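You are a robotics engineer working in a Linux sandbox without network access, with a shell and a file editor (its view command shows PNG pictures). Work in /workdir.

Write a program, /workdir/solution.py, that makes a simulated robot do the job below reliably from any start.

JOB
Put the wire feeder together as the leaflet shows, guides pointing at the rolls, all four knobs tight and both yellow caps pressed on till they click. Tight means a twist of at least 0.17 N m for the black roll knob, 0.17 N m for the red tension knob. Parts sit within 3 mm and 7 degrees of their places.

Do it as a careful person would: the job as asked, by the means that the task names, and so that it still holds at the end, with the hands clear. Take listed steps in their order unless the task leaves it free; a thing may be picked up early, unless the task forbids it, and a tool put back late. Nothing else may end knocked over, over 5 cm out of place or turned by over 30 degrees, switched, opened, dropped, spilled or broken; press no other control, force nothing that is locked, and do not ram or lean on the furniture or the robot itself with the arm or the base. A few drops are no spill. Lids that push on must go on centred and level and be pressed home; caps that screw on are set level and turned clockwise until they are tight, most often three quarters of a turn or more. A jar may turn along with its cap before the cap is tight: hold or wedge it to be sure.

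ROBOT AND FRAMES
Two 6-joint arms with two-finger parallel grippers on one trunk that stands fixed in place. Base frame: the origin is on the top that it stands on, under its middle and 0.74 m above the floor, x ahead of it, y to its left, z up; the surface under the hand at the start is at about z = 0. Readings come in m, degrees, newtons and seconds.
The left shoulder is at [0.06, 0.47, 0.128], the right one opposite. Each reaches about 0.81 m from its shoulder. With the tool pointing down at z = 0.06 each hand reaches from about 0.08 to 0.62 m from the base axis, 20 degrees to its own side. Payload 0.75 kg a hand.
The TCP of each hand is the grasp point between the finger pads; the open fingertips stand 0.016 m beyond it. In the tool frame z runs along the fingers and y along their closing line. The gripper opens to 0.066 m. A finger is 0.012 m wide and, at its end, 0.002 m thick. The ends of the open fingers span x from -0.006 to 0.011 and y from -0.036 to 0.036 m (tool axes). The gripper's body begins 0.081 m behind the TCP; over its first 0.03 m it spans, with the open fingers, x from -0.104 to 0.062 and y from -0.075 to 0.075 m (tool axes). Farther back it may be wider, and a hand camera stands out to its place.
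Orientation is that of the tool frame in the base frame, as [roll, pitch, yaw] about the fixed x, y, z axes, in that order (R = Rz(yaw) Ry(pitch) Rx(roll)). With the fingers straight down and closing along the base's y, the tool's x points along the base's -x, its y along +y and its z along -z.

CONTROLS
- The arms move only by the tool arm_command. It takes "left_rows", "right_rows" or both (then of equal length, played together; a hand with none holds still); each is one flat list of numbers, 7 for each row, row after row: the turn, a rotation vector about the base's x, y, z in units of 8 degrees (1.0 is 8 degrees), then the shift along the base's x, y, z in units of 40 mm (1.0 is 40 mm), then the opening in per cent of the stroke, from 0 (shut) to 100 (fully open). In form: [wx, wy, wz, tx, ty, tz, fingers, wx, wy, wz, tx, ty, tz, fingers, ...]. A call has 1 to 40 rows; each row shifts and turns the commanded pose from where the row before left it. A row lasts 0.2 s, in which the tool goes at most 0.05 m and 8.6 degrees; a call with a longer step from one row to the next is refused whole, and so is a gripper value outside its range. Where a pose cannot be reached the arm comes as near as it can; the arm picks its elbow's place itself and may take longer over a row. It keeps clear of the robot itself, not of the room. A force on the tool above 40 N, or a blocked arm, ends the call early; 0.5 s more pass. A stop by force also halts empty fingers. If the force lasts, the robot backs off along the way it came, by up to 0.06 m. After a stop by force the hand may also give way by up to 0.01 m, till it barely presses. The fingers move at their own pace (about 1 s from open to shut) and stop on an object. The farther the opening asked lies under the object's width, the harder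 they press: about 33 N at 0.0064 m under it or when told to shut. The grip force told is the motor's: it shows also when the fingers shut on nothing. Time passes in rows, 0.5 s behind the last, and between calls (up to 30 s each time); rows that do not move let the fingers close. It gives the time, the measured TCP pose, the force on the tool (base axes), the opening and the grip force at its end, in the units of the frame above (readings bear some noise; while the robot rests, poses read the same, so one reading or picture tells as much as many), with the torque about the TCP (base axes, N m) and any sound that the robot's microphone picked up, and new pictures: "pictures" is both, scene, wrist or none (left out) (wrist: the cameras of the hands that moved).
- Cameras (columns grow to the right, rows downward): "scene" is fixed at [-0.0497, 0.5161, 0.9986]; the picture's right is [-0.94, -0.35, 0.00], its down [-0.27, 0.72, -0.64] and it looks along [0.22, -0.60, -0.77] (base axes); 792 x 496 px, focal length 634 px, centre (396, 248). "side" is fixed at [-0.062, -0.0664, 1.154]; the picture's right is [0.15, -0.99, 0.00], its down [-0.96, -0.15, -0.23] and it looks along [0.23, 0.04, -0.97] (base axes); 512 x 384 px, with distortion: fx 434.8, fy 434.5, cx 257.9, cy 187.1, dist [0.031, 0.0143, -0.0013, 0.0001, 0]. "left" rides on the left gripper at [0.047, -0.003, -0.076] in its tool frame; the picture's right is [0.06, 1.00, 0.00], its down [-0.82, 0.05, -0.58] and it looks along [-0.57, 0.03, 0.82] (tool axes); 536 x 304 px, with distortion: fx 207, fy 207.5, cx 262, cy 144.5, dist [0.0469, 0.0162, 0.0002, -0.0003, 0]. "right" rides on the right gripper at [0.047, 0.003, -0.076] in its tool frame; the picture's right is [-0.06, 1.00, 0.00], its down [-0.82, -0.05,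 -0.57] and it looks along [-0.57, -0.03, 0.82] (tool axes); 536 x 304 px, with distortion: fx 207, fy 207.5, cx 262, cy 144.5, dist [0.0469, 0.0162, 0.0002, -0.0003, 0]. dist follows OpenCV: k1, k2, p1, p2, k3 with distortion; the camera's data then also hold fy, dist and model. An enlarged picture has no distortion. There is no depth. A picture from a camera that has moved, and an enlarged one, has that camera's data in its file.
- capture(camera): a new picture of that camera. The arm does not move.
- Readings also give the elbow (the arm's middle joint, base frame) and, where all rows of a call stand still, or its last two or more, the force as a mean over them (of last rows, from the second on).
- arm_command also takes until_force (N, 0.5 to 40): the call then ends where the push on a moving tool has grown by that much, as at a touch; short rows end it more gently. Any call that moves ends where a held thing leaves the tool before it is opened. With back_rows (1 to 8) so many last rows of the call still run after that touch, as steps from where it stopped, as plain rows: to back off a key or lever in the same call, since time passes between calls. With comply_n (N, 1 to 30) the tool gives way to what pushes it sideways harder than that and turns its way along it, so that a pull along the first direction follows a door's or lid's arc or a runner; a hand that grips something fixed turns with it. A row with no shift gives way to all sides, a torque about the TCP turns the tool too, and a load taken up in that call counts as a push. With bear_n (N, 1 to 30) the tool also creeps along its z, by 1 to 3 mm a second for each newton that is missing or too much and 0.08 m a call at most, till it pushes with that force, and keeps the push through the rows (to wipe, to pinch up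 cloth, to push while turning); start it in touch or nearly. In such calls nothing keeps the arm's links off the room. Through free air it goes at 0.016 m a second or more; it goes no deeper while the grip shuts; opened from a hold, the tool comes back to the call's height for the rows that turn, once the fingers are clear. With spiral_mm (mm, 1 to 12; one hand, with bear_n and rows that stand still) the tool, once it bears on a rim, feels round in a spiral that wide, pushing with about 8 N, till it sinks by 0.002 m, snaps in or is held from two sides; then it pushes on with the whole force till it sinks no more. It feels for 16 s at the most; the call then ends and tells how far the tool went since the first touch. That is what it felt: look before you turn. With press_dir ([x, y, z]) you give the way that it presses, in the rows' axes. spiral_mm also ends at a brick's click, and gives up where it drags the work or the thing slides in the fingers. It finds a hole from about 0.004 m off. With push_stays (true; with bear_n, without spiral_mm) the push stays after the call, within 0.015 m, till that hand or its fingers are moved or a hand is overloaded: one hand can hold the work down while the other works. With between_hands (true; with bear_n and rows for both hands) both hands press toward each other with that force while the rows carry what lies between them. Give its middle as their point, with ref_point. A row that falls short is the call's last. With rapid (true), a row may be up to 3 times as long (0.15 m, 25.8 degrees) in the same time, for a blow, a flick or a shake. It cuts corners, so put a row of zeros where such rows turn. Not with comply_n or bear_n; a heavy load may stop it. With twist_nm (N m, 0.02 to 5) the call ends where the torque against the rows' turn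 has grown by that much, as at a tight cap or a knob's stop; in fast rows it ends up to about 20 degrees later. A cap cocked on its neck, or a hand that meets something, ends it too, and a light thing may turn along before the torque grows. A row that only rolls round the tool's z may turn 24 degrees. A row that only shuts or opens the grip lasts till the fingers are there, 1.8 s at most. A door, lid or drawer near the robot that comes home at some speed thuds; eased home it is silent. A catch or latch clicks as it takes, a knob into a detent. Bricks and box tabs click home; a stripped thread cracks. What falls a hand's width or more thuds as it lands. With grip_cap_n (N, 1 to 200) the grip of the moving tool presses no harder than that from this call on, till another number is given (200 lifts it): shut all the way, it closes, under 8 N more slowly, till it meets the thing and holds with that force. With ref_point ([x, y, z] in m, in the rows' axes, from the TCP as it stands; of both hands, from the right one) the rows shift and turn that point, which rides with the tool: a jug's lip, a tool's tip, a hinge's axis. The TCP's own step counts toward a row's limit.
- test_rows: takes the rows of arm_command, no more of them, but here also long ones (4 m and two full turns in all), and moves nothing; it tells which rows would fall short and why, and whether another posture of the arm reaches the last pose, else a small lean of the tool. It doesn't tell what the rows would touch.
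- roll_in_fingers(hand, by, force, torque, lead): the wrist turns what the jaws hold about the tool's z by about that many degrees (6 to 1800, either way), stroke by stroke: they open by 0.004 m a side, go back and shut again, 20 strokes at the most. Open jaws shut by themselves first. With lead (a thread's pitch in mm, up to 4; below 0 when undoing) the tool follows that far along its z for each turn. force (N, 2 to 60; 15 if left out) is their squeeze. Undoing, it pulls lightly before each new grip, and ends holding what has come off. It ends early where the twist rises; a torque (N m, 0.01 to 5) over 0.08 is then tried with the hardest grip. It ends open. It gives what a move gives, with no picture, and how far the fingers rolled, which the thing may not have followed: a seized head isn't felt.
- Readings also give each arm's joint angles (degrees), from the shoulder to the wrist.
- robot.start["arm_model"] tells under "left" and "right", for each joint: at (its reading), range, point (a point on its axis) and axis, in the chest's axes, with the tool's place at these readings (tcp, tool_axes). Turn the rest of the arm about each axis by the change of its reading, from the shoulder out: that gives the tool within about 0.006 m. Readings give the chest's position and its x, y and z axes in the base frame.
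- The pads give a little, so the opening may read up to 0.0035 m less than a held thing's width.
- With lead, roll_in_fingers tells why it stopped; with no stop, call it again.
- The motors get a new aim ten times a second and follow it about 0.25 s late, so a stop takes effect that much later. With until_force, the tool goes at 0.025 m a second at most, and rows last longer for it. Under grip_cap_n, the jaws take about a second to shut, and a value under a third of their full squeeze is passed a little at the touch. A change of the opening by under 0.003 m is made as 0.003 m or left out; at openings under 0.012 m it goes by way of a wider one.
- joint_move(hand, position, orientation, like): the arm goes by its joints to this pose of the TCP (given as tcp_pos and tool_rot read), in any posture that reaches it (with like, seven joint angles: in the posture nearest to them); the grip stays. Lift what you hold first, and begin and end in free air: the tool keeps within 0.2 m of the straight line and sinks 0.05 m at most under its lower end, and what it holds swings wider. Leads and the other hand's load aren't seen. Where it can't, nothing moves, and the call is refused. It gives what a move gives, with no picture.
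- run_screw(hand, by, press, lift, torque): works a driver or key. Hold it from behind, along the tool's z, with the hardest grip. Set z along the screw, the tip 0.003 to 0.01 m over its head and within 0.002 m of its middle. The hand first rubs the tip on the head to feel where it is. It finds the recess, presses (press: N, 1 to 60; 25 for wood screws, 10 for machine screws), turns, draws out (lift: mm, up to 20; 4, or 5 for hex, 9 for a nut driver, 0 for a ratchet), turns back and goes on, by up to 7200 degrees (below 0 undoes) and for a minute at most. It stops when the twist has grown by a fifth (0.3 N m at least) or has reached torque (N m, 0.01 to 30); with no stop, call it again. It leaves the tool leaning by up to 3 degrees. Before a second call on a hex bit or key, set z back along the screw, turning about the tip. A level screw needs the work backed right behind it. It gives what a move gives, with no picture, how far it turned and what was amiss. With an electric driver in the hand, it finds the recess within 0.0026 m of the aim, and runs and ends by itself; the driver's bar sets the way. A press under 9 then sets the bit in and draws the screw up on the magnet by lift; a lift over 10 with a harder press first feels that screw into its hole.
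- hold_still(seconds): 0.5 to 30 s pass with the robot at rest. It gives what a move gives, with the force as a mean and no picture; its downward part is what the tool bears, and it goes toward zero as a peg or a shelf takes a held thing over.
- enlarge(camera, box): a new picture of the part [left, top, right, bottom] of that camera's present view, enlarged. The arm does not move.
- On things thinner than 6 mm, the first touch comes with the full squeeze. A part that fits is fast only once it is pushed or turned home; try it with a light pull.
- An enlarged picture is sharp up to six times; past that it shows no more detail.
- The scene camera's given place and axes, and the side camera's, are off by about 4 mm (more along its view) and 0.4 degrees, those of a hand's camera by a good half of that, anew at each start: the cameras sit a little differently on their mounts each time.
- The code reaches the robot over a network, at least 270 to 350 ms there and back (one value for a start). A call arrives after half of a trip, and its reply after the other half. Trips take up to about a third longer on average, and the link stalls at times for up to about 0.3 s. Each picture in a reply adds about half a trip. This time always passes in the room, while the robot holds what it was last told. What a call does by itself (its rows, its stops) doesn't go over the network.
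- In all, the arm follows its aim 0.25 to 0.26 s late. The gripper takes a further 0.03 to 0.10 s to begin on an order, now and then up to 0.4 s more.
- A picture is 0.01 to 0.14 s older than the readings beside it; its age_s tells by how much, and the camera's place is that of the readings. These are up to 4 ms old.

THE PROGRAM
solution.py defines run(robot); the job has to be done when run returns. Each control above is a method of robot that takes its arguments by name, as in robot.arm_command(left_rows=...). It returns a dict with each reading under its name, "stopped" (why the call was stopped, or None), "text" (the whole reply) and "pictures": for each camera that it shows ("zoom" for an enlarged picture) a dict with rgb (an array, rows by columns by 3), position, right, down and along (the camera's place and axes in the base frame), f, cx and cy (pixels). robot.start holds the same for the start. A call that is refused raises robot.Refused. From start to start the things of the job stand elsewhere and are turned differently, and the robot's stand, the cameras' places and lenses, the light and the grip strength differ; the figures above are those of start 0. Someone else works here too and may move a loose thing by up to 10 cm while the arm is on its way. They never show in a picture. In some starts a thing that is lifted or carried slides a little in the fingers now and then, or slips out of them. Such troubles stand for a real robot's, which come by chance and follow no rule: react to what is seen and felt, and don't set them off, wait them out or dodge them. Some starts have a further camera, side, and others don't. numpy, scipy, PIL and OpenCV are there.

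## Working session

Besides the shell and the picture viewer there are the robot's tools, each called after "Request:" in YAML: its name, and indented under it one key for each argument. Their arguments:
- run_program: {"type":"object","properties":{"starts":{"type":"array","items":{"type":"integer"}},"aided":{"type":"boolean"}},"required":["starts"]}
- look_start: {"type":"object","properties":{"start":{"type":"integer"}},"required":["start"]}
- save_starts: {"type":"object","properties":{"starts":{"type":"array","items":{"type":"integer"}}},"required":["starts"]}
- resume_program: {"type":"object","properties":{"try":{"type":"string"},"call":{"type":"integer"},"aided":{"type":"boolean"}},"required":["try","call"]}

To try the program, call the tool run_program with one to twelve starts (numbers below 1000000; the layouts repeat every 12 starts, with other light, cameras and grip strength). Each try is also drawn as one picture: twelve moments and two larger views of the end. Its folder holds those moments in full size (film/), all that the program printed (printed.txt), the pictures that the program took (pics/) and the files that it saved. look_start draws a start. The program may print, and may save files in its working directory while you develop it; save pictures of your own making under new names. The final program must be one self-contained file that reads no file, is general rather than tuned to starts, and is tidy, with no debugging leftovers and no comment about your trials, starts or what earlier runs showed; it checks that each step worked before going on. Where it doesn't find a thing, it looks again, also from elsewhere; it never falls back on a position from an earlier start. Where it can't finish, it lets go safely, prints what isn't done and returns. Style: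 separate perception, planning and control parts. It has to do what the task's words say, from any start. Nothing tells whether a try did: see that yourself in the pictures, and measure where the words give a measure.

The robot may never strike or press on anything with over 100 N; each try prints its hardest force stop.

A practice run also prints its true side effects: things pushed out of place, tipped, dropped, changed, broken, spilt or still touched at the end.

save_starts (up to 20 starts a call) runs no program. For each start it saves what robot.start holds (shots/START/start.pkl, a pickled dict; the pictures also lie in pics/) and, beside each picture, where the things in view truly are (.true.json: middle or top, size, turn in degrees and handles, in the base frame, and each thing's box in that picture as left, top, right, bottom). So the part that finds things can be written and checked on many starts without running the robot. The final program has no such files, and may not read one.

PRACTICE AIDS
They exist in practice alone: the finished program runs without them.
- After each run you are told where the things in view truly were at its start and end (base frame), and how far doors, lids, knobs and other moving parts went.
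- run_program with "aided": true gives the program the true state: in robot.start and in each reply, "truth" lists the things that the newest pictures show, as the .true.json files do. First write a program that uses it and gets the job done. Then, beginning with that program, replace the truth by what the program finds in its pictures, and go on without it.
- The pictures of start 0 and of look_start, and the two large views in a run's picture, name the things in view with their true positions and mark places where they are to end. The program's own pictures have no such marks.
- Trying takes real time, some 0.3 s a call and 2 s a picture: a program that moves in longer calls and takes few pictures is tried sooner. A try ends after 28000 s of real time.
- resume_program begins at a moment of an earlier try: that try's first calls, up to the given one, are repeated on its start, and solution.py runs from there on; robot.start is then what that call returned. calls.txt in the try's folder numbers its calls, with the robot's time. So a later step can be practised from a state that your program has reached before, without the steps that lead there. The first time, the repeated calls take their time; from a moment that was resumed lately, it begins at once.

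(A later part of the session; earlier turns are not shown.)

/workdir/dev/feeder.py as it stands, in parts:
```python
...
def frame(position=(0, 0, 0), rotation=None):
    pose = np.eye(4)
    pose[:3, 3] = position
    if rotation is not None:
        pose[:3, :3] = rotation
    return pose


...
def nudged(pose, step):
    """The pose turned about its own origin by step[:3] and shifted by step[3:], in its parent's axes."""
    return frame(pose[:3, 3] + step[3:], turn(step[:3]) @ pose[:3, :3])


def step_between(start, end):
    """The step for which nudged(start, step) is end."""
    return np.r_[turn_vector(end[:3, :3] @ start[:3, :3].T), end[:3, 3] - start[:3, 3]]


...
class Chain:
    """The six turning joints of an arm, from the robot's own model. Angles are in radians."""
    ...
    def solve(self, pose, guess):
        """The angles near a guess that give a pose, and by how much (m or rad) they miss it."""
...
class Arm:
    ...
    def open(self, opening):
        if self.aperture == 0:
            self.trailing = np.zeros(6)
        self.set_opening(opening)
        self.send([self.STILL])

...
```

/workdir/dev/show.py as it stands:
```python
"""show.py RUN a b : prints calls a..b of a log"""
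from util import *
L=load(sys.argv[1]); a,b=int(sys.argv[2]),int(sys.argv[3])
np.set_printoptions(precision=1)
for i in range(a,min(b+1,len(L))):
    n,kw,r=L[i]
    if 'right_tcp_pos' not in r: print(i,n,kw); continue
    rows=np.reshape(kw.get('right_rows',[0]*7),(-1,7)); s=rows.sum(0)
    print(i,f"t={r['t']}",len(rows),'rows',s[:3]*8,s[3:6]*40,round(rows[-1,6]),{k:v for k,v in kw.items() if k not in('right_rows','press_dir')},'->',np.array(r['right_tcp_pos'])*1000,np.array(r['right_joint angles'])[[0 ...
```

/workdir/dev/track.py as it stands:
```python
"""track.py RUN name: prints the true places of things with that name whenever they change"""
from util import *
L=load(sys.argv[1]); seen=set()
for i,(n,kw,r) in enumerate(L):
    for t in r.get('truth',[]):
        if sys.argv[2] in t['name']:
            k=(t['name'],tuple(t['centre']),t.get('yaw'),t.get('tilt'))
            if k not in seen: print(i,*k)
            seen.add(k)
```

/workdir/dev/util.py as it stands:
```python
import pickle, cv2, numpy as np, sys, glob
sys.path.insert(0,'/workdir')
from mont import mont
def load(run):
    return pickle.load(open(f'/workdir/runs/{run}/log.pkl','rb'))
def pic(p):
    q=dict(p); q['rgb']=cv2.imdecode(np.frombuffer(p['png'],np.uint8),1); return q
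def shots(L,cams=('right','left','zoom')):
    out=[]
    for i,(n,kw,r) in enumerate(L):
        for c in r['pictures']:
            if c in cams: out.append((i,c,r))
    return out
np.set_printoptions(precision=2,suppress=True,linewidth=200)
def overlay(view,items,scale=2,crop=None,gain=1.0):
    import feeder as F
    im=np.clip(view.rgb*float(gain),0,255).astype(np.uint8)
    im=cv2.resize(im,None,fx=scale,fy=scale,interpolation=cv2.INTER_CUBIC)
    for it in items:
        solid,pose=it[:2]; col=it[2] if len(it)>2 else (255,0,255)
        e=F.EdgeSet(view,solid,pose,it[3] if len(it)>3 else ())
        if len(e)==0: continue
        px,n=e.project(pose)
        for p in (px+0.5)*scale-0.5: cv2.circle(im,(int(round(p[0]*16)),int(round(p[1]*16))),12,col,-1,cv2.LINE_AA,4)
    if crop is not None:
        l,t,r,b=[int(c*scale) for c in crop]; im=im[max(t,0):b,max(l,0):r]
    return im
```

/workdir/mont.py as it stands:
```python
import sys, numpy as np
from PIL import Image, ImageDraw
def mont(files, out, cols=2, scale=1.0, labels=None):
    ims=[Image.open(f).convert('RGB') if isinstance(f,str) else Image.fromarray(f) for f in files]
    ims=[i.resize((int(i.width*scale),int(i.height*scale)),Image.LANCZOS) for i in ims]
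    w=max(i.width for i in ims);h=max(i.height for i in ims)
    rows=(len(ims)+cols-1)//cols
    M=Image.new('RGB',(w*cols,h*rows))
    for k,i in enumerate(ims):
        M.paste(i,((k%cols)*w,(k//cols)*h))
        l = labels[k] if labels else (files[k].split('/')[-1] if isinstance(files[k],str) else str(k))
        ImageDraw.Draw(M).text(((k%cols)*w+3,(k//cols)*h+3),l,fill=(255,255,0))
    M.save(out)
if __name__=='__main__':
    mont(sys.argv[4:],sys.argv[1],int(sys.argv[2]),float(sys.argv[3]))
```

```bash
cd /workdir/dev; cat > cmdtrack.py <<'E'
from util import *
import feeder as F
from scipy.spatial.transform import Rotation as R
L=load(sys.argv[1]); ch=F.Chain(L[0][2])
def meas(r): return F.frame(r['right_tcp_pos'],R.from_euler('xyz',r['right_tool_rot'],degrees=True).as_matrix())
C=meas(L[0][2]); np.set_printoptions(precision=1)
print(np.array(L[0][2]['right_joint angles']), L[0][2]['arm_model']['right']['at'])
for i,(n,kw,r) in enumerate(L):
    if n!='arm_command': continue
    for row in np.reshape(kw['right_rows'],(-1,7)): C=F.nudged(C,np.r_[row[:3]*8*F.DEG,row[3:6]*.04])
    M=meas(r); q=ch.solve(M,np.array(r['right_joint angles'])[ch.USED]*F.DEG)[0]; qc=ch.solve(C,q)[0]
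    o={k:v for k,v in kw.items() if k not in('right_rows','press_dir')}
    if int(sys.argv[2])<=i<=int(sys.argv[3]): print(i,(qc-q)/F.DEG,F.step_between(M,C)[3:]*1000,o,round(row[6]),(r['stopped'] or '')[:60])
E
python3 cmdtrack.py 012_start3 0 45;  python3 cmdtrack.py 012_start3 105 165
```

```text
[14.  -6.4  0.  88.8 -0.1 98.5 13.9] [14.04, -6.43, 0.0, 88.78, -0.13, 98.49, 13.88]
1 [-0.5  0.2  0.6  0.6 -0.7 -0.3] [ 1.   0.3 -4.5] {} 100 
3 [-0.2 -0.7  0.6 -0.3 -0.6 -0.1] [ 0.2 -2.1  0.2] {} 100 
5 [ 0.7  0.3  0.2 -1.  -0.6  0.8] [-0.   1.3 -3. ] {} 100 
7 [-0.2 -0.2 -0.   0.9 -0.8  0. ] [-0.1  2.8  1.7] {} 100 
9 [-0.6 -0.3  0.9  0.7 -1.8 -0.3] [ 2.2  0.7 -2.8] {} 100 
11 [ 0.3 -0.6  0.3 -0.7 -0.5  0. ] [-0.1  0.3  3.3] {} 100 
13 [-0.6 -1.4  0.6  1.  -0.8 -0.3] [-1.4 -0.6  6. ] {} 100 
15 [ 0.8 -1.4  1.5 -0.5 -1.8  0.5] [-0.9 -1.  -3. ] {} 100 
16 [ 1.  -1.1  1.4 -0.6 -1.6  0.7] [-1.3 -0.7 -3.3] {} 100 
18 [ 0.  -0.3  0.1 -0.2 -0.1  0.3] [ 0.5 -0.1  2.3] {} 100 
20 [-0.1 -1.4 -0.   0.1  0.3  0.2] [-0.5 -2.5 12.6] {} 100 
22 [ 0.4 -1.2  0.3 -0.2 -0.2  0.2] [-2.8  0.8  6.3] {} 100 
24 [-0.3  0.5 -0.1  0.6 -0.5 -0.3] [ 0.9  1.4 -3.8] {} 58 
26 [-0.4  0.3  0.   0.7 -0.4 -0.5] [ 0.9  0.4 -2.4] {} 58 
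27 [-0.3  0.2  0.4  0.8 -0.7 -0.5] [-0.3 -0.7 -3.4] {} 58 
28 [-0.3  0.2  0.1  0.8 -0.3 -0.4] [-0.4  0.2 -1.7] {'grip_cap_n': 200} 0 
29 [-0.2 -1.1 -0.6  0.7  0.1 -0.3] [ 0.3  4.  11. ] {} 0 
30 [-0.4 -0.6  0.5  0.4 -1.6 -0.2] [3.1 2.1 2.1] {} 0 
32 [-0.4 -0.6  1.3  0.7 -2.2 -0.9] [ 1.1  0.4 -1.7] {} 0 
33 [-0.3 -0.5  1.2  0.6 -1.9 -0.3] [ 0.8  0.2 -1.9] {} 0 
34 [-0.2 -0.8  0.6  0.5 -0.9 -0.4] [0.5 0.6 3.7] {'bear_n': 5} 0 
35 [-0.2 -0.9  0.5  0.5 -0.9 -0.4] [0.7 0.9 4.5] {'bear_n': 5} 0 
36 [ 0.1  0.1 -2.3 -0.3  3.   1.4] [ 1.4  2.2 10.6] {'bear_n': 6, 'spiral_mm': 4} 0 
38 [ 0.9 -0.5 -2.3  0.1  2.7  1.6] [-4.2  7.1 14.6] {} 36 
39 [ 2.  -1.7 -3.   0.5  2.4  2. ] [-11.8  14.3  28.5] {} 36 
40 [ 2.  -1.6 -3.   0.5  2.4  2. ] [-11.7  14.   27.8] {} 100 
42 [ 1.8  2.1 -7.2 -0.4  4.5  1.6] [-12.7  12.5  16.7] {} 58 
44 [ 1.9 -0.5 -5.7 -0.4  3.9  1.9] [-12.8  14.7  35.2] {} 58 
45 [ 1.8 -0.  -5.1 -0.4  3.6  1.7] [-12.5  13.9  26.9] {} 58 
[14.  -6.4  0.  88.8 -0.1 98.5 13.9] [14.04, -6.43, 0.0, 88.78, -0.13, 98.49, 13.88]
106 [ 3.3 -3.3 -7.2  0.2 10.5  3.1] [-13.   13.2  53.1] {} 0 
107 [ 3.2 -3.8 -6.7  0.2 10.5  3.1] [-12.9  13.1  53. ] {} 0 
108 [ 3.4 -4.3 -7.2  0.2 11.5  3.4] [-13.1  13.6  58.3] {'bear_n': 5} 0 
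109 [ 3.3 -5.2 -7.9  0.2 13.   3.3] [-13.1  13.4  66.4] {'bear_n': 5} 0 
110 [ 3.3 -5.6 -8.2  0.2 13.6  3.3] [-13.   13.4  70.1] {'bear_n': 5} 0 
112 [ 3.4 -5.6 -8.2  0.1 13.7  3.5] [-13.1  13.4  70. ] {} 75 
113 [  3.4  -4.  -11.6   0.1  14.4   3.3] [-11.6  16.   80.4] {} 75 
114 [  3.3  -4.  -11.4   0.1  14.3   3.2] [-11.5  15.7  79.6] {} 100 
116 [  1.8   9.4 -33.9  -0.4  23.5   3.9] [-12.1  15.7  81.1] {} 74 
118 [  1.9   1.4 -19.8  -0.7  16.7   3.1] [-12.5  15.4  90.2] {} 74 
119 [  2.   -0.1 -15.7  -0.8  14.7   3.1] [-12.9  15.5  83.4] {} 74 
120 [  2.    0.7 -16.6  -0.8  14.9   3.5] [-12.5  17.   80.4] {} 74 
121 [  2.    0.6 -16.4  -0.9  14.7   3.6] [-12.4  16.7  80.2] {'grip_cap_n': 200} 0 
122 [  2.    7.8 -33.9  -0.7  23.4   3.9] [-12.4  17.5  99.7] {} 0 
123 [  2.8  -2.8 -12.9  -1.3  14.1   4.8] [-11.3  13.6  84.2] {} 0 
125 [  2.6  -3.2 -10.3  -1.   13.2   4.7] [-12.7  12.   71.9] {} 0 
126 [ 2.6 -4.1 -9.4 -1.1 13.   4.9] [-12.8  11.6  71.9] {} 0 
127 [  2.8  -4.3 -10.   -1.7  14.1   5.3] [-12.9  11.5  76.5] {'bear_n': 5} 0 
128 [  2.8  -4.4 -10.1  -1.7  14.1   5.4] [-12.7  11.8  77.4] {'bear_n': 5} 0 
130 [  2.6  -3.5 -13.1  -1.4  14.4   5. ] [-10.9  13.1  90. ] {} 0 
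131 [  2.6  -3.9 -12.   -1.1  14.2   5. ] [-12.5  11.9  85.6] {} 0 
133 [  2.9  -3.8 -10.9  -1.5  14.2   5.2] [-13.6  12.7  77.8] {} 0 
134 [  3.1  -4.1 -10.6  -1.9  14.5   5.6] [-14.   13.3  77.3] {} 0 
135 [  3.1  -5.1 -11.2  -2.1  15.5   6.2] [-14.   13.5  86.3] {'bear_n': 5} 0 
137 [  3.1  -5.  -11.3  -1.9  15.7   6. ] [-14.1  13.7  86.4] {} 68 
138 [  2.6  -4.1 -12.9   0.   16.7   2.4] [-12.1  15.2  93.1] {} 68 
139 [  2.4  -4.8 -13.6  -0.2  16.9   2.1] [-10.4  14.6 102. ] {} 68 
140 [  2.2  -4.6 -13.    0.5  16.5   1.7] [-11.4  12.8  98.1] {} 68 
141 [  2.1  -5.1 -12.5   0.6  16.3   2. ] [-12.   12.2  97.6] {} 68 
142 [  2.2  -4.5 -13.4   0.5  16.5   2.1] [-10.7  15.2  98.7] {} 68 
143 [  2.1  -4.4 -13.4   0.6  16.6   2.1] [-10.7  14.5  97.9] {'grip_cap_n': 15} 0 
144 [  2.5  -4.6 -13.   -0.2  16.1   3.2] [-11.2  14.5  97.1] {'twist_nm': 0.15} 0 
145 [  2.5  -4.6 -13.   -0.2  16.2   3.1] [-11.3  14.3  97.2] {} 68 
146 [  2.   -4.9 -12.9   0.5  16.7   1.7] [-11.2  12.1  98.6] {} 68 
147 [  2.2  -4.8 -13.1   0.5  17.2   2.2] [-11.8  11.9  98.9] {} 68 
148 [  2.1  -4.7 -13.1   0.2  17.1   2.4] [-10.9  11.6  98.8] {'grip_cap_n': 15} 0 
149 [  2.2  -4.9 -12.5  -0.1  16.6   3.2] [-11.4  10.5  97.1] {'twist_nm': 0.15} 0 
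150 [  2.3  -4.9 -12.5   0.   16.5   2.8] [-11.7  10.9  97. ] {} 68 
151 [  2.2  -5.  -12.8   0.4  16.7   1.9] [-11.9  12.3  99.2] {} 68 
152 [  2.1  -5.  -12.9   0.3  16.9   2.4] [-11.   11.6  99.3] {'grip_cap_n': 15} 0 
153 [  2.3  -4.9 -12.7  -0.4  17.3   3.5] [-11.4   9.   97.7] {'twist_nm': 0.15} 0 
154 [  2.3  -4.8 -12.8   0.2  17.    2.8] [-12.1  11.3  97.9] {} 68 
155 [  2.1  -5.1 -12.7   0.4  16.5   2.1] [-11.   12.5  99.1] {} 68 
156 [  2.   -5.  -12.9   0.3  16.8   2.2] [-10.2  12.   99.4] {'grip_cap_n': 15} 0 
157 [  2.4  -5.  -12.7  -0.1  16.4   3.5] [-11.   13.   98.8] {'twist_nm': 0.15} 0 
158 [  2.4  -5.  -12.7  -0.1  16.5   2.9] [-11.2  12.8  98.8] {} 68 
159 [  2.3  -5.2 -12.9   0.4  16.8   2.2] [-11.9  13.  100.5] {} 68 
160 [  2.3  -5.1 -13.5   0.6  16.9   2.4] [-11.8  15.6 102.8] {} 68 
161 [  2.3  -4.9 -13.8   0.7  16.8   2.6] [-11.3  16.6 103.3] {} 68 
162 [  2.5  -4.8 -13.7   0.3  16.9   2.7] [-12.1  16.1 102.5] {'grip_cap_n': 15} 0 
163 [  2.6  -5.  -13.2  -0.   16.2   3.6] [-11.7  16.  101.7] {'twist_nm': 0.15} 0 
164 [  2.5  -5.  -13.2  -0.   16.7   3.2] [-12.4  14.4 101.6] {} 68 
165 [  2.6  -5.1 -13.   -0.1  17.1   2.7] [-12.8  12.7 100.9] {} 68 
```

```bash
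cd /workdir/dev; awk '/===== yellow cap \(inlet/,/===== red/' ../runs/012_start9/out.txt | cut -c1-150 | head -60; python3 track.py 012_start9 yellow | head -40;  python3 show.py 012_start9 300 312 | cut -c1-230
```

```text
===== yellow cap (inlet side) call 292
   no fit 0.0 0
  grasp [ 272.4 -466.9   19.5] lean 0 q [  0.5 -17.3 142.4  -2.5  56.9 -42. ] open 40.0 cost 0.16
   t=606.7 miss [-0.2 -0.1  0.1] [-1.  -0.4 -0.7] F [ 1.7 -0.2  3.2]
   t=608.9 miss [0.2 0.4 0.2] [ 0.8  0.4 -0.4] F [ 1.2 -1.   1.9]
   width 14.5 33.0
   t=612.3 miss [ 0.1 -0.8 -0. ] [3.3 0.7 2.1] F [ 0.  -0.3 -3.7]
   fit 0.69 101 chi2 6.6 [ 0.2  0.2 -0.2] [-0.9  0.3 -1.1]
   held 0.62 90 [ 0.   0.7 -0. ] [ 0.  -0.   0.8]
   t=618.7 miss [-0.2 -0.1 -0.2] [-0.2 -0.9 -0.9] F [0.7 0.4 1.5]
   t=620.5 miss [0.3 0.  0.1] [-0.2  0.9  0.6] F [0.7 1.7 1.9]
   t=620.5 off seat [-0.2  1.  11.6] tilt 0.3
   t=622.5 off seat [-0.1  1.6 -0.3] tilt 0.5
   t=622.5 off seat [-0.1  1.6 -0.3] tilt 0.5
   no fit 0.51 86
   held 0.66 90 [-0.   0.1  0. ] [ 0.5  0.1 -0.8]
   t=622.5 off seat [-0.1  1.   0.5] tilt 0.4
   t=625.9 off seat [-0.6  1.1 -0.4] tilt 0.6
   t=628.7 off seat [-0.6  1.6 -1.5] tilt 1.0
   t=631.5 off seat [-0.5  1.5 -1.5] tilt 1.1
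yellow cap (inlet side): the cap did not click; trying again
  SETBACK at call 307
   >> pop | None
   t=633.5 miss [-0.9  0.6  0.1] [  0.8   0.8 -17.2] F [-0.4 -0.7 -2.9]
   fit 0.69 97 chi2 1.5 [ 0.1  0.  -0.2] [-0.4 -0.1 -0.7]
   held 0.65 85 [-0.1  2.6 -0. ] [-0.  -0.1 -0.1]
   t=637.5 miss [-0.2 -0.1 -0.3] [ 1.  -1.8  0.3] F [ 3.6  4.9 -0.3]
   t=639.3 miss [ 0.2 -0.2  0.1] [ 1.2 -1.   3. ] F [1.3 0.7 2.3]
   t=640.7 miss [ 0.2 -0.2  0.2] [ 0.3 -0.4 -2.5] F [1.2 0.5 0.8]
   t=640.7 off seat [ 0.4 -0.3  8.5] tilt 0.3
   t=642.5 off seat [-0.6  1.1  1.3] tilt 0.6
   t=642.5 off seat [-0.6  1.1  1.3] tilt 0.6
   no fit 0.52 84
   held 0.66 88 [-0.1 -0.1  0. ] [ 0.6  0.1 -0.9]
   t=642.5 off seat [-0.7  0.5  2.2] tilt 0.6
   >> snap | None
   t=646.0 off seat [ 0.   1.3 -0.4] tilt 1.1
   >> pop | None
   t=649.2 miss [-1.4  1.4  0.1] [ -3.6  -1.7 -13.8] F [-0.7 -0.7 -3.1]
   fit 0.65 130 chi2 2.8 [0. 0. 0.] [0.5 0.1 0.7]
   seated 0.65 113 [-0.1  0.   0. ] [-0.7 -0.5  2.1]
===== yellow cap (outlet side) call 320
   no fit 0.0 0
  grasp [ 436.3 -455.4   19.5] lean 0 q [  2.1  11.4 108.9  -2.5  61.6 -40.5] open 40.0 cost 0.2
   t=658.8 miss [ 0.   0.  -0.1] [-0.6 -0.4 -0.1] F [ 0.8 -0.3  1.3]
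   t=661.0 miss [ 0.1 -0.1 -0.4] [0.5 0.8 0.2] F [ 1.  -0.2  2.5]
   width 14.9 33.3
   t=664.4 miss [-0.1  0.3  0.1] [0.5 0.6 0.6] F [ 0.   0.5 -3. ]
   fit 0.71 107 chi2 0.3 [ 0. -0. -0.] [ 0.1 -0.   0.4]
   held 0.55 96 [0.1 0.8 0. ] [ 0.9  0.  -1.8]
   t=669.9 miss [ 0.3 -0.3 -0. ] [-0.3 -0.6  3.4] F [1.6 0.  2.5]
   t=671.9 miss [-0.  -0.  -0.1] [-0.1  0.3 -2.3] F [0.8 0.9 2.5]
   t=671.9 off seat [-0.1  0.3  8.7] tilt 0.1
   >> snap | None
   t=673.7 off seat [-0.2  0.6  0.7] tilt 0.1
   t=673.7 off seat [-0.2  0.6  0.7] tilt 0.1
   fit 0.66 71 chi2 0.3 [-0.  -0.  -0.1] [ 0. -0. -0.]
   held 0.6 97 [-0.2 -0.1  0. ] [ 0.4  0.  -0.8]
   t=673.7 off seat [-0.2  0.2  1.4] tilt 0.1
   t=677.6 miss [-0.7  0.8  0.4] [ 1.  -0.8 -9.5] F [-0.4  0.2 -3.1]
0 yellow pivot cap (0.265, -0.474, 0.008) -111.0 0
0 yellow pivot cap (0.429, -0.465, 0.008) -143.0 0
298 yellow pivot cap (0.268, -0.473, 0.052) -111.0 1
299 yellow pivot cap (0.318, -0.155, 0.099) -66.0 1
301 yellow pivot cap (0.317, -0.153, 0.085) -66.0 1
302 yellow pivot cap (0.316, -0.151, 0.074) -66.0 1
303 yellow pivot cap (0.316, -0.151, 0.062) -66.0 2
305 yellow pivot cap (0.316, -0.151, 0.061) -66.0 0
306 yellow pivot cap (0.316, -0.151, 0.061) -67.0 0
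308 yellow pivot cap (0.317, -0.151, 0.094) -67.0 1
309 yellow pivot cap (0.317, -0.152, 0.106) -67.0 1
311 yellow pivot cap (0.318, -0.155, 0.086) -67.0 1
312 yellow pivot cap (0.318, -0.154, 0.077) -67.0 2
313 yellow pivot cap (0.317, -0.153, 0.071) -67.0 2
314 yellow pivot cap (0.316, -0.152, 0.064) -67.0 2
316 yellow pivot cap (0.316, -0.151, 0.062) -67.0 2
317 yellow pivot cap (0.316, -0.151, 0.063) -67.0 0
325 yellow pivot cap (0.429, -0.464, 0.008) -143.0 0
326 yellow pivot cap (0.429, -0.464, 0.051) -143.0 0
327 yellow pivot cap (0.32, -0.192, 0.103) -97.0 0
329 yellow pivot cap (0.316, -0.19, 0.087) -98.0 1
330 yellow pivot cap (0.316, -0.19, 0.069) -98.0 1
331 yellow pivot cap (0.316, -0.189, 0.061) -98.0 1
333 yellow pivot cap (0.316, -0.189, 0.061) -98.0 0
300 capture {'camera': 'right'}
301 t=618.7 4 rows [1.3 0.  0.1] [ -4.1   0.2 -18. ] 0 {} -> [ 320.9 -154.1   91.7] [ 51.5  15.2  96.5  -2.3  69.8 -36.8] F [0.7 0.4 1.5] T [-0.19, 0.08, 0.01] w 14.5  
302 t=620.5 5 rows [0.2 0.2 0.3] [  0.    0.8 -11.1] 0 {} -> [ 320.7 -152.3   81.1] [ 51.5  16.   97.4  -1.8  67.8 -37.2] F [0.7 1.7 1.9] T [-0.15, 0.05, 0.02] w 14.5  
303 t=622.5 6 rows [0. 0. 0.] [0. 0. 0.] 0 {'bear_n': 5} -> [ 320.6 -151.8   69.2] [ 51.4  16.8  98.7  -1.8  65.5 -37.2] F [ 0.   0.4 10.5] T [-0.2, 0.12, 0.01] w 14.5  
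304 capture {'camera': 'right'}
305 t=625.9 10 rows [0. 0. 0.] [0. 0. 0.] 0 {'bear_n': 14} -> [ 320.1 -151.7   68.2] [ 51.5  16.7  99.   -1.7  65.  -37.2] F [-3.2 -1.4 16.5] T [-0.12, 0.14, 0.01] w 14.5  
306 t=628.7 10 rows [0. 0. 0.] [0. 0. 0.] 0 {'bear_n': 22} -> [ 320.  -151.3   67.1] [ 51.5  16.6  99.4  -1.7  64.3 -37.2] F [-4.9 -5.2 21.9] T [-0.29, 0.17, -0.01] w 14.0  
307 t=631.5 10 rows [0. 0. 0.] [0. 0. 0.] 0 {'bear_n': 30} -> [ 320.  -151.4   67.1] [ 51.5  16.5  99.6  -1.7  64.1 -37.2] F [-7.7 -8.6 32.2] T [-0.42, 0.28, -0.05] w 14.0  
308 t=633.5 6 rows [ 1.2 -1.2 -0.4] [ 3.5  3.7 62.6] 0 {} -> [ 321.2 -150.7   99.9] [ 51.5  15.   95.1  -1.8  71.3 -37.1] F [-0.4 -0.7 -2.9] T [0.15, -0.12, 0.01] w 14.0  pop
309 t=635.0 3 rows [-0.1 -0.1 -0.2] [ 0.1 -2.2 10.7] 0 {} -> [ 321.6 -152.   111.2] [ 51.4  14.2  93.9  -1.8  73.2 -37.1] F [-0.8  0.7 -2.4] T [0.14, -0.07, 0.03] w 14.0  
310 capture {'camera': 'right'}
311 t=637.5 5 rows [2.2 0.3 0.4] [ -2.3  -4.9 -24.4] 0 {} -> [ 321.6 -155.5   91.6] [ 50.4  13.8  98.5  -0.4  67.1 -38.5] F [ 3.6  4.9 -0.3] T [-0.16, 0.07, 0.01] w 14.0  
312 t=639.3 5 rows [-0.5  0.8  0.4] [ -1.8   1.5 -19.3] 0 {} -> [ 321.6 -154.6   82.2] [ 50.4  14.4  99.6  -0.1  65.  -39. ] F [1.3 0.7 2.3] T [-0.17, 0.08, -0.01] w 14.0  
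```

```bash
cd /workdir/dev; python3 show.py 012_start9 313 320 | cut -c1-230; python3 - <<'E'
from util import *
L=load('012_start9')
for i in (303,304,305,317,318): print(i,[k for k in L[i][2] if not k.startswith('left')], L[i][2]['text'][:100].replace('\n',' | '), L[i][2].get('heard'))
for run in sorted(glob.glob('/workdir/runs/01[12]*')):
    L=load(run.split('/')[-1])
    print(run[-12:],[(i,n[:3],kw.get('bear_n'),r['heard']) for i,(n,kw,r) in enumerate(L) if r.get('heard')])
E
```

```text
313 t=640.7 3 rows [-0.4  0.3 -0.1] [-1.6  1.  -4.4] 0 {} -> [ 320.6 -154.    76.7] [ 50.5  14.8 100.1  -0.1  64.1 -39. ] F [1.2 0.5 0.8] T [-0.14, 0.09, 0.0] w 14.0  
314 t=642.5 5 rows [0. 0. 0.] [0. 0. 0.] 0 {'bear_n': 5} -> [ 319.5 -152.6   69.4] [ 50.7  15.3 100.9   0.   62.6 -39. ] F [0.8 2.5 2.6] T [-0.1, 0.06, 0.03] w 14.0  
315 capture {'camera': 'right'}
316 t=646.0 10 rows [0. 0. 0.] [0. 0. 0.] 0 {'bear_n': 14} -> [ 320.  -151.9   66.8] [ 50.7  15.4 101.4   0.   61.5 -38.9] F [ 0.2 -1.5 14.9] T [-0.28, 0.14, 0.02] w 14.0  snap
317 t=647.2 1 rows [0. 0. 0.] [0. 0. 0.] 38 {} -> [ 323.  -152.1   67.3] [ 50.4  15.5 101.2   0.1  61.4 -39. ] F [-0.4  0.  11.6] T [-0.06, 0.11, 0.01] w 24.7  pop
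318 t=649.2 6 rows [ 0.3 -0.6 -0.1] [-1.1  2.3 55.7] 38 {} -> [ 316.9 -153.7  103.1] [ 50.9  13.3  96.9   0.1  70.1 -38.5] F [-0.7 -0.7 -3.1] T [0.14, -0.09, -0.02] w 25.0  
319 t=650.6 1 rows [0. 0. 0.] [0. 0. 0.] 100 {} -> [ 317.  -153.4  104.2] [ 50.9  13.2  96.8   0.1  70.2 -38.4] F [ 0.2  0.4 -1.9] T [0.16, -0.07, -0.03] w 65.5  
320 capture {'camera': 'right'}
303 ['stopped', 'text', 't', 'right_tcp_pos', 'right_tool_rot', 'right_ft_force', 'right_mean force', 'right_ft_torque', 'right_grip_width', 'right_grip_force', 'right_joint angles', 'right_elbow', "right joints allow a turn about the tool's z of", 'chest position', 'chest axes', 'truth', 'pictures'] t: 622.5 | left_tcp_pos: [0.3012, 0.4704, 0.3247] | left_tool_rot: [-179.9, -0.7, 179.9] | left_ft_force:  None
304 ['stopped', 'text', 'taken', 'truth', 'pictures'] taken None
305 ['stopped', 'text', 't', 'right_tcp_pos', 'right_tool_rot', 'right_ft_force', 'right_mean force', 'right_ft_torque', 'right_grip_width', 'right_grip_force', 'right_joint angles', 'right_elbow', "right joints allow a turn about the tool's z of", 'chest position', 'chest axes', 'truth', 'pictures'] t: 625.9 | left_tcp_pos: [0.3012, 0.4704, 0.3247] | left_tool_rot: [-179.9, -0.7, 179.9] | left_ft_force:  None
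317 ['stopped', 'text', 't', 'right_tcp_pos', 'right_tool_rot', 'right_ft_force', 'right_mean force', 'right_ft_torque', 'right_grip_width', 'right_grip_force', 'right_joint angles', 'right_elbow', "right joints allow a turn about the tool's z of", 'chest position', 'chest axes', 'heard', 'truth', 'pictures'] t: 647.2 | left_tcp_pos: [0.3012, 0.4705, 0.3247] | left_tool_rot: [-179.9, -0.7, 179.9] | left_ft_force:  pop
318 ['stopped', 'text', 't', 'right_tcp_pos', 'right_tool_rot', 'right_ft_force', 'right_ft_torque', 'right_grip_width', 'right_grip_force', 'right_joint angles', 'right_elbow', "right joints allow a turn about the tool's z of", 'chest position', 'chest axes', 'truth', 'pictures'] t: 649.2 | left_tcp_pos: [0.3012, 0.4704, 0.3247] | left_tool_rot: [-179.9, -0.7, 179.9] | left_ft_force:  None
s/011_start0 [(305, 'arm', 6, 'snap'), (328, 'arm', 6, 'snap')]
s/011_start1 []
s/011_start2 []
/012_start10 [(336, 'arm', 5, 'snap'), (338, 'arm', None, 'pop'), (339, 'arm', None, 'snap'), (354, 'arm', 14, 'snap')]
/012_start11 [(283, 'arm', 5, 'snap'), (299, 'arm', 5, 'snap')]
s/012_start3 [(327, 'arm', 14, 'snap'), (342, 'arm', 5, 'snap')]
s/012_start4 [(324, 'arm', 14, 'snap'), (341, 'arm', 14, 'snap')]
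s/012_start5 [(554, 'arm', 14, 'snap'), (572, 'arm', 14, 'snap')]
s/012_start6 [(304, 'arm', 14, 'snap'), (321, 'arm', 14, 'snap')]
s/012_start7 [(329, 'arm', 5, 'snap'), (347, 'arm', 14, 'snap')]
s/012_start8 [(586, 'arm', 14, 'snap'), (602, 'arm', 5, 'snap')]
s/012_start9 [(308, 'arm', None, 'pop'), (316, 'arm', 14, 'snap'), (317, 'arm', None, 'pop'), (331, 'arm', 5, 'snap')]
```

```bash
cd /workdir/dev; python3 show.py 012_start10 334 340 | cut -c1-230; python3 track.py 012_start10 yellow | awk '$1>333 && $1<345'; python3 show.py 012_start10 351 357 | cut -c1-230; python3 show.py 012_start4 321 326 | cut -c1-230; ls ../runs/*/views.pkl
```

```text
334 t=669.7 4 rows [-0.7  0.2 -0.1] [ -4.1  -1.1 -23.6] 0 {} -> [ 318.8 -152.3   91.1] [ 51.2  14.8  97.1  -0.8  68.8 -42.5] F [1.2 0.7 2.1] T [-0.1, 0.1, -0.01] w 14.2  
335 t=671.5 5 rows [ 0.  -0.4  0. ] [ -1.9   0.6 -11.9] 0 {} -> [ 316.4 -151.7   78.9] [ 51.7  15.5  98.7  -1.3  66.6 -41.7] F [0.2 0.6 1.7] T [-0.1, 0.13, -0.01] w 14.2  
336 t=673.6 6 rows [0. 0. 0.] [0. 0. 0.] 0 {'bear_n': 5} -> [ 316.7 -150.8   68.4] [ 51.8  16.3  99.6  -1.3  64.6 -41.5] F [-0.5 -1.  14. ] T [-0.13, 0.15, -0.07] w 14.2  snap
337 capture {'camera': 'right'}
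338 t=675.5 1 rows [0. 0. 0.] [0. 0. 0.] 38 {} -> [ 320.1 -151.1   68.5] [ 51.4  16.1  99.9  -1.5  63.6 -41.7] F [ 4.5  1.8 11.5] T [-0.12, 0.21, 0.01] w 24.7  pop
339 t=677.6 6 rows [-0.  0. -0.] [-1.9  2.6 56. ] 38 {} -> [ 312.4 -152.2  107.6] [ 52.2  13.8  95.2  -1.5  73.1 -41.5] F [-0.4  0.3 -3.3] T [0.08, -0.05, 0.03] w 25.2  snap
340 t=679.2 1 rows [0. 0. 0.] [0. 0. 0.] 100 {} -> [ 312.8 -151.9  109.5] [ 52.2  13.8  94.9  -1.5  73.4 -41.5] F [-1.1 -0.5 -2.7] T [0.13, -0.1, -0.01] w 66.0  
334 yellow pivot cap (0.318, -0.152, 0.084) 65.0 1
335 yellow pivot cap (0.316, -0.152, 0.072) 65.0 0
336 yellow pivot cap (0.316, -0.151, 0.061) 65.0 0
338 yellow pivot cap (0.316, -0.151, 0.061) 66.0 0
351 t=700.6 5 rows [ 0.1 -0.   0. ] [  0.   -0.7 -11.4] 0 {} -> [ 316.3 -190.2   82.3] [ 47.8   9.8 106.2  -0.8  64.  -45.9] F [0.2 0.5 2.9] T [-0.14, 0.05, 0.03] w 14.6  
352 t=702.7 6 rows [0. 0. 0.] [0. 0. 0.] 0 {'bear_n': 5} -> [ 316.7 -189.8   71.8] [ 47.8  10.6 107.3  -0.7  61.8 -45.9] F [0.4 0.8 6.4] T [-0.1, 0.07, 0.07] w 14.6  
353 capture {'camera': 'right'}
354 t=706.2 10 rows [0. 0. 0.] [0. 0. 0.] 0 {'bear_n': 14} -> [ 316.7 -189.3   70.1] [ 47.9  10.7 107.5  -0.6  61.2 -45.7] F [-1.8 -2.4 15.6] T [-0.12, 0.1, -0.03] w 14.6  snap
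355 t=707.5 1 rows [0. 0. 0.] [0. 0. 0.] 39 {} -> [ 318.4 -189.    68.6] [ 47.7  10.9 107.6  -0.7  60.7 -45.7] F [ 1.3  0.1 11.1] T [-0.21, 0.24, 0.01] w 25.4  
356 t=709.5 6 rows [ 0.4 -0.4 -0. ] [ 0.2  1.7 57.2] 39 {} -> [ 315.1 -191.5  109.3] [ 47.6   8.  103.1  -0.2  69.8 -45.9] F [ 0.4 -0.3 -3.7] T [0.07, -0.15, 0.02] w 25.7  
357 t=711.2 1 rows [0. 0. 0.] [0. 0. 0.] 100 {} -> [ 314.8 -191.1  110.4] [ 47.8   7.9 103.   -0.5  69.9 -45.9] F [ 0.6  0.2 -1.9] T [0.0, -0.1, 0.03] w 65.5  
321 t=627.4 3 rows [ 0.3 -0.2  0. ] [-0.7 -1.4 -1.2] 0 {} -> [ 320.2 -156.    81.7] [ 49.8  15.9  97.5   1.1  68.6 -43.3] F [2. 2. 2.] T [-0.13, 0.02, 0.06] w 14.6  
322 t=629.4 6 rows [0. 0. 0.] [0. 0. 0.] 0 {'bear_n': 5} -> [ 319.3 -155.1   74.8] [ 49.9  16.   98.6   1.3  66.8 -43.3] F [0.8 0.2 0.7] T [0.0, 0.04, -0.03] w 14.6  
323 capture {'camera': 'right'}
324 t=632.8 10 rows [0. 0. 0.] [0. 0. 0.] 0 {'bear_n': 14} -> [ 318.9 -154.6   70.6] [ 50.   16.1  99.4   1.3  65.4 -43.2] F [-4.9 -3.6 15.4] T [-0.14, 0.16, -0.03] w 14.6  snap
325 t=634.0 1 rows [0. 0. 0.] [0. 0. 0.] 39 {} -> [ 321.5 -154.8   69.3] [ 49.7  16.3  99.4   1.3  64.9 -43.4] F [-1.1 -1.  11.5] T [-0.1, 0.16, 0.0] w 25.4  
326 t=636.0 6 rows [ 0.3 -0.3  0.1] [-1.3  2.3 57.5] 39 {} -> [ 319.7 -157.   106.9] [ 49.8  14.2  94.8   1.2  73.4 -43.1] F [ 0.3  0.1 -3. ] T [0.14, -0.05, 0.01] w 25.4  
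../runs/011_start0/views.pkl
../runs/011_start1/views.pkl
../runs/011_start2/views.pkl
../runs/012_start10/views.pkl
../runs/012_start3/views.pkl
../runs/012_start4/views.pkl
../runs/012_start7/views.pkl
../runs/012_start9/views.pkl
```

```bash
cd /workdir/dev; python3 track.py 012_start8 red | head -12; awk '/===== red/,/zzz/' ../runs/012_start8/out.txt | grep -v "search\|no fit\| fit " | cut -c1-150 | head -30; head -30 ../runs/012_start8/out.txt | cut -c1-150; python3 - <<'E'
from util import *
for run in ('012_start8','012_start5'):
    L=load(run)
    print([(t['name'],t.get('centre',t.get('top')),t.get('yaw')) for t in L[0][2]['truth'] if 'feeder' in t['name']])
E
```

```text
0 red tension knob (0.279, -0.379, 0.016) -138.0 0
0 red tension knob (0.362, -0.336, 0.016) 109.0 0
612 red tension knob (0.28, -0.379, 0.016) -139.0 0
613 red tension knob (0.283, -0.379, 0.06) -139.0 1
614 red tension knob (0.316, -0.097, 0.111) -108.0 1
616 red tension knob (0.316, -0.101, 0.095) -108.0 1
617 red tension knob (0.316, -0.102, 0.086) -109.0 0
618 red tension knob (0.318, -0.097, 0.124) -108.0 0
619 red tension knob (0.315, -0.1, 0.104) -108.0 1
620 red tension knob (0.314, -0.101, 0.086) -108.0 1
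621 red tension knob (0.316, -0.099, 0.076) -110.0 0
628 red tension knob (0.316, -0.099, 0.077) -110.0 0
===== red tension knob (inlet side) call 607
  grasp [ 274.4 -367.6   26. ] lean 0 q [ 26.1 -13.6 137.5  -5.5  54.8 -33.3] open 49.0 cost 0.11
   t=1340.8 miss [-0.2 -0.  -0. ] [-1.6 -0.2 -1.2] F [0.9 0.  1.5]
   t=1343.2 miss [0.2 0.2 0.4] [0.7 0.4 0.2] F [ 0.  -0.3  1.8]
   width 22.7 32.7
   t=1346.8 miss [ 0.2 -0.7 -0.1] [3.  0.  2.5] F [ 0.9  0.1 -3.6]
   held 0.52 160 [ 0.5  0.1 -0. ] [-0.9 -0.3  1.4]
   t=1352.8 miss [-0.5  0.4  0.3] [ 0.6 -1.3 -5. ] F [3.3 5.5 0.1]
   t=1354.4 miss [-0.  -0.  -0.4] [ 0.6 -1.9 -1.7] F [3.3 5.5 0.1]
   t=1356.4 miss [ 0.4 -0.3 -0.1] [2.1 2.2 4. ] F [ 0.2  0.3 -3.1]
   t=1358.3 miss [ 0.7 -0.4  0.3] [-0.4 -0.3  4.5] F [-0.3  0.   0.7]
   t=1360.4 miss [-0.4  0.4  0. ] [-1.3 -0.7 -1.4] F [0.1 0.2 1.7]
   t=1360.4 off seat [-1.5 -0.8 16.7] tilt 0.5
   t=1362.5 off seat [0.4 0.8 7.1] tilt 0.1
   t=1362.5 off seat [0.4 0.8 7.1] tilt 0.1
   held 0.52 156 [0.2 0.5 0. ] [ 0.1 -0.  -0. ]
   t=1362.5 off seat [0.4 0.6 7.1] tilt 0.5
   t=1368.3 miss [-0.7  0.4  0.4] [-0.9 -1.3 -5.8] F [ 3.8  6.4 -0.4]
   t=1369.8 miss [-0.1  0.3  0.1] [-0.1 -1.2 -1.8] F [ 2.2  1.8 -2.1]
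   t=1371.3 miss [ 0.2  0.1 -0.5] [0.8 0.3 0.7] F [ 0.8  1.  -2.7]
   t=1377.6 stroke 161 -0.02 0.024
   t=1380.6 miss [-0.3  0.1 -0.1] [-2.2 -0.9 -0.9] F [1.8 1.7 1. ]
   t=1386.0 miss [-0.3  0.3  0.1] [-0.2 -2.5 -4. ] F [ 0.5  1.3 -2.4]
   t=1387.5 miss [ 0.7 -0.4 -0.4] [2.9 1.8 3.1] F [ 0.   0.9 -2.5]
   t=1389.0 miss [0.2 0.1 0.1] [0.4 1.  3.7] F [-0.4 -0.7 -2.1]
red tension knob (inlet side): the knob is not between the fingers; trying again
  SETBACK at call 636
   t=1394.5 miss [-0.1 -0.   0.1] [ 0.9  1.3 -3.4] F [ 0.4  0.5 -3. ]
  TIPPED {'name': 'red tension knob', 'centre': [0.411, -0.011, 0.012], 'size': [0.025, 0.025, 0.032], 'yaw': -85.0, 'tilt': 87, 'foot_top_z': [-0.005
  TIPPED {'name': 'red tension knob', 'centre': [0.411, -0.011, 0.012], 'size': [0.025, 0.025, 0.032], 'yaw': -85.0, 'tilt': 87, 'foot_top_z': [-0.005
   fit 0.91 136 chi2 0.5 [-0.   0.2 -0. ] [-1.1 -0.3 -0.1]
   no fit 0.51 884
   fit 0.84 136 chi2 0.6 [0.1 0.3 0. ] [-0.1  0.  -0. ]
   fit 0.61 758 chi2 5.3 [-0.  -3.9 -3.1] [-18.2  -5.    3.4]
   fit 0.84 136 chi2 0.2 [-0.1  0.1  0. ] [0. 0. 0.]
   fit 0.61 718 chi2 9.5 [-0.3 -0.5 -0.8] [3.2 1.3 0.9]
   fit 0.83 136 chi2 0.2 [ 0.1  0.  -0. ] [ 0.  -0.1  0.1]
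   fit 0.55 694 chi2 2.3 [-0.2  0.   0.1] [1.9 1.5 1.6]
   fit 0.76 136 chi2 0.4 [ 0.1  0.1 -0.1] [-0.1  0.  -0.1]
   fit 0.57 694 chi2 4.7 [0.4 0.2 0. ] [-0.4  0.4  0.3]
   leaflet [ 567.  -167.8    0. ] -83.42818589099858 0.8201809136403833
   leaflet [554.8 335.1   0. ] -92.78654679935424 0.4440039406252506
  search ['black roll knob', 'yellow cap']
   no fit 0.0 0
  search ['black roll knob', 'yellow cap']
   no fit 0.0 0
  search ['black roll knob', 'yellow cap']
   no fit 0.0 0
  search ['black roll knob', 'yellow cap']
   no fit 0.0 0
  search ['black roll knob', 'yellow cap']
   fit 0.53 322 chi2 6.5 [ 0.3 -0.4 -0.1] [-1.1  0.1  1.8]
  search ['yellow cap']
   fit 0.58 96 chi2 1.9 [-0.1  0.1  0. ] [ 0.8  0.9 -0.4]
  MOVED {'name': 'drive roll', 'centre': [0.374, 0.094, 0.007], 'size': [0.04, 0.04, 0.014], 'yaw': 25.0, 'tilt': 0, 'foot_top_z': [0.0, 0.014]}
  search ['yellow cap']
   fit 0.65 268 chi2 1.1 [ 0.1  0.1 -0.1] [-1.2 -0.3 -0.4]
===== blue guide (inlet side) call 24
   no fit 0.51 51
  grasp [176.7 -48.9  29. ] lean 0 q [  75.    20.7   92.6   -5.4   65.4 -104.2] open 66.0 cost 4.01
[]
[]
```

```bash
cd /workdir/dev; python3 - <<'E'
from util import *
ims=[];names=set()
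for run,cs in (('012_start3',(2,8)),('012_start8',(4,10)),('012_start9',(4,8)),('012_start10',(2,6)),('012_start5',(4,8)),('012_start7',(8,10))):
    L=load(run)
    for c in cs: ims.append(pic(L[c][2]['pictures']['right'])['rgb'])
    for e in L:
        for t in e[2].get('truth',[]): names.add((t['name'],tuple(t['size'])))
mont(ims,'../tmp/a.png',3); print(sorted(names))
import json
N={}
for f in glob.glob('../shots/*/pics/*.true.json'):
    d=json.load(open(f)); d=d if isinstance(d,list) else d.get('things',d)
    for t in d: N.setdefault(t['name'],set()).add(int(f.split('/')[2]))
print({k:len(v) for k,v in N.items()})
E
```

```text
[('black roll knob', (0.025, 0.025, 0.018)), ('blue wire guide', (0.048, 0.014, 0.03)), ('brass retaining cap', (0.034, 0.034, 0.031)), ('brass wire guide', (0.051, 0.014, 0.03)), ('burnt electrode', (0.012, 0.012, 0.036)), ('copper nozzle', (0.025, 0.025, 0.046)), ('drive roll', (0.04, 0.04, 0.014)), ('leaflet', (0.42, 0.193, 0.265)), ('new electrode', (0.012, 0.012, 0.036)), ('pressure arm', (0.074, 0.057, 0.023)), ('red tension knob', (0.025, 0.025, 0.032)), ('scrap tray', (0.09, 0.08, 0.025)), ('white wire guide', (0.056, 0.014, 0.03)), ('yellow pivot cap', (0.016, 0.016, 0.016))]
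{'blue wire guide': 32, 'white wire guide': 32, 'brass wire guide': 32, 'drive roll': 32, 'pressure arm': 32, 'black roll knob': 32, 'red tension knob': 32, 'yellow pivot cap': 32, 'brass retaining cap': 29, 'leaflet': 31, 'copper nozzle': 27, 'burnt electrode': 2, 'scrap tray': 1, 'new electrode': 4}
```

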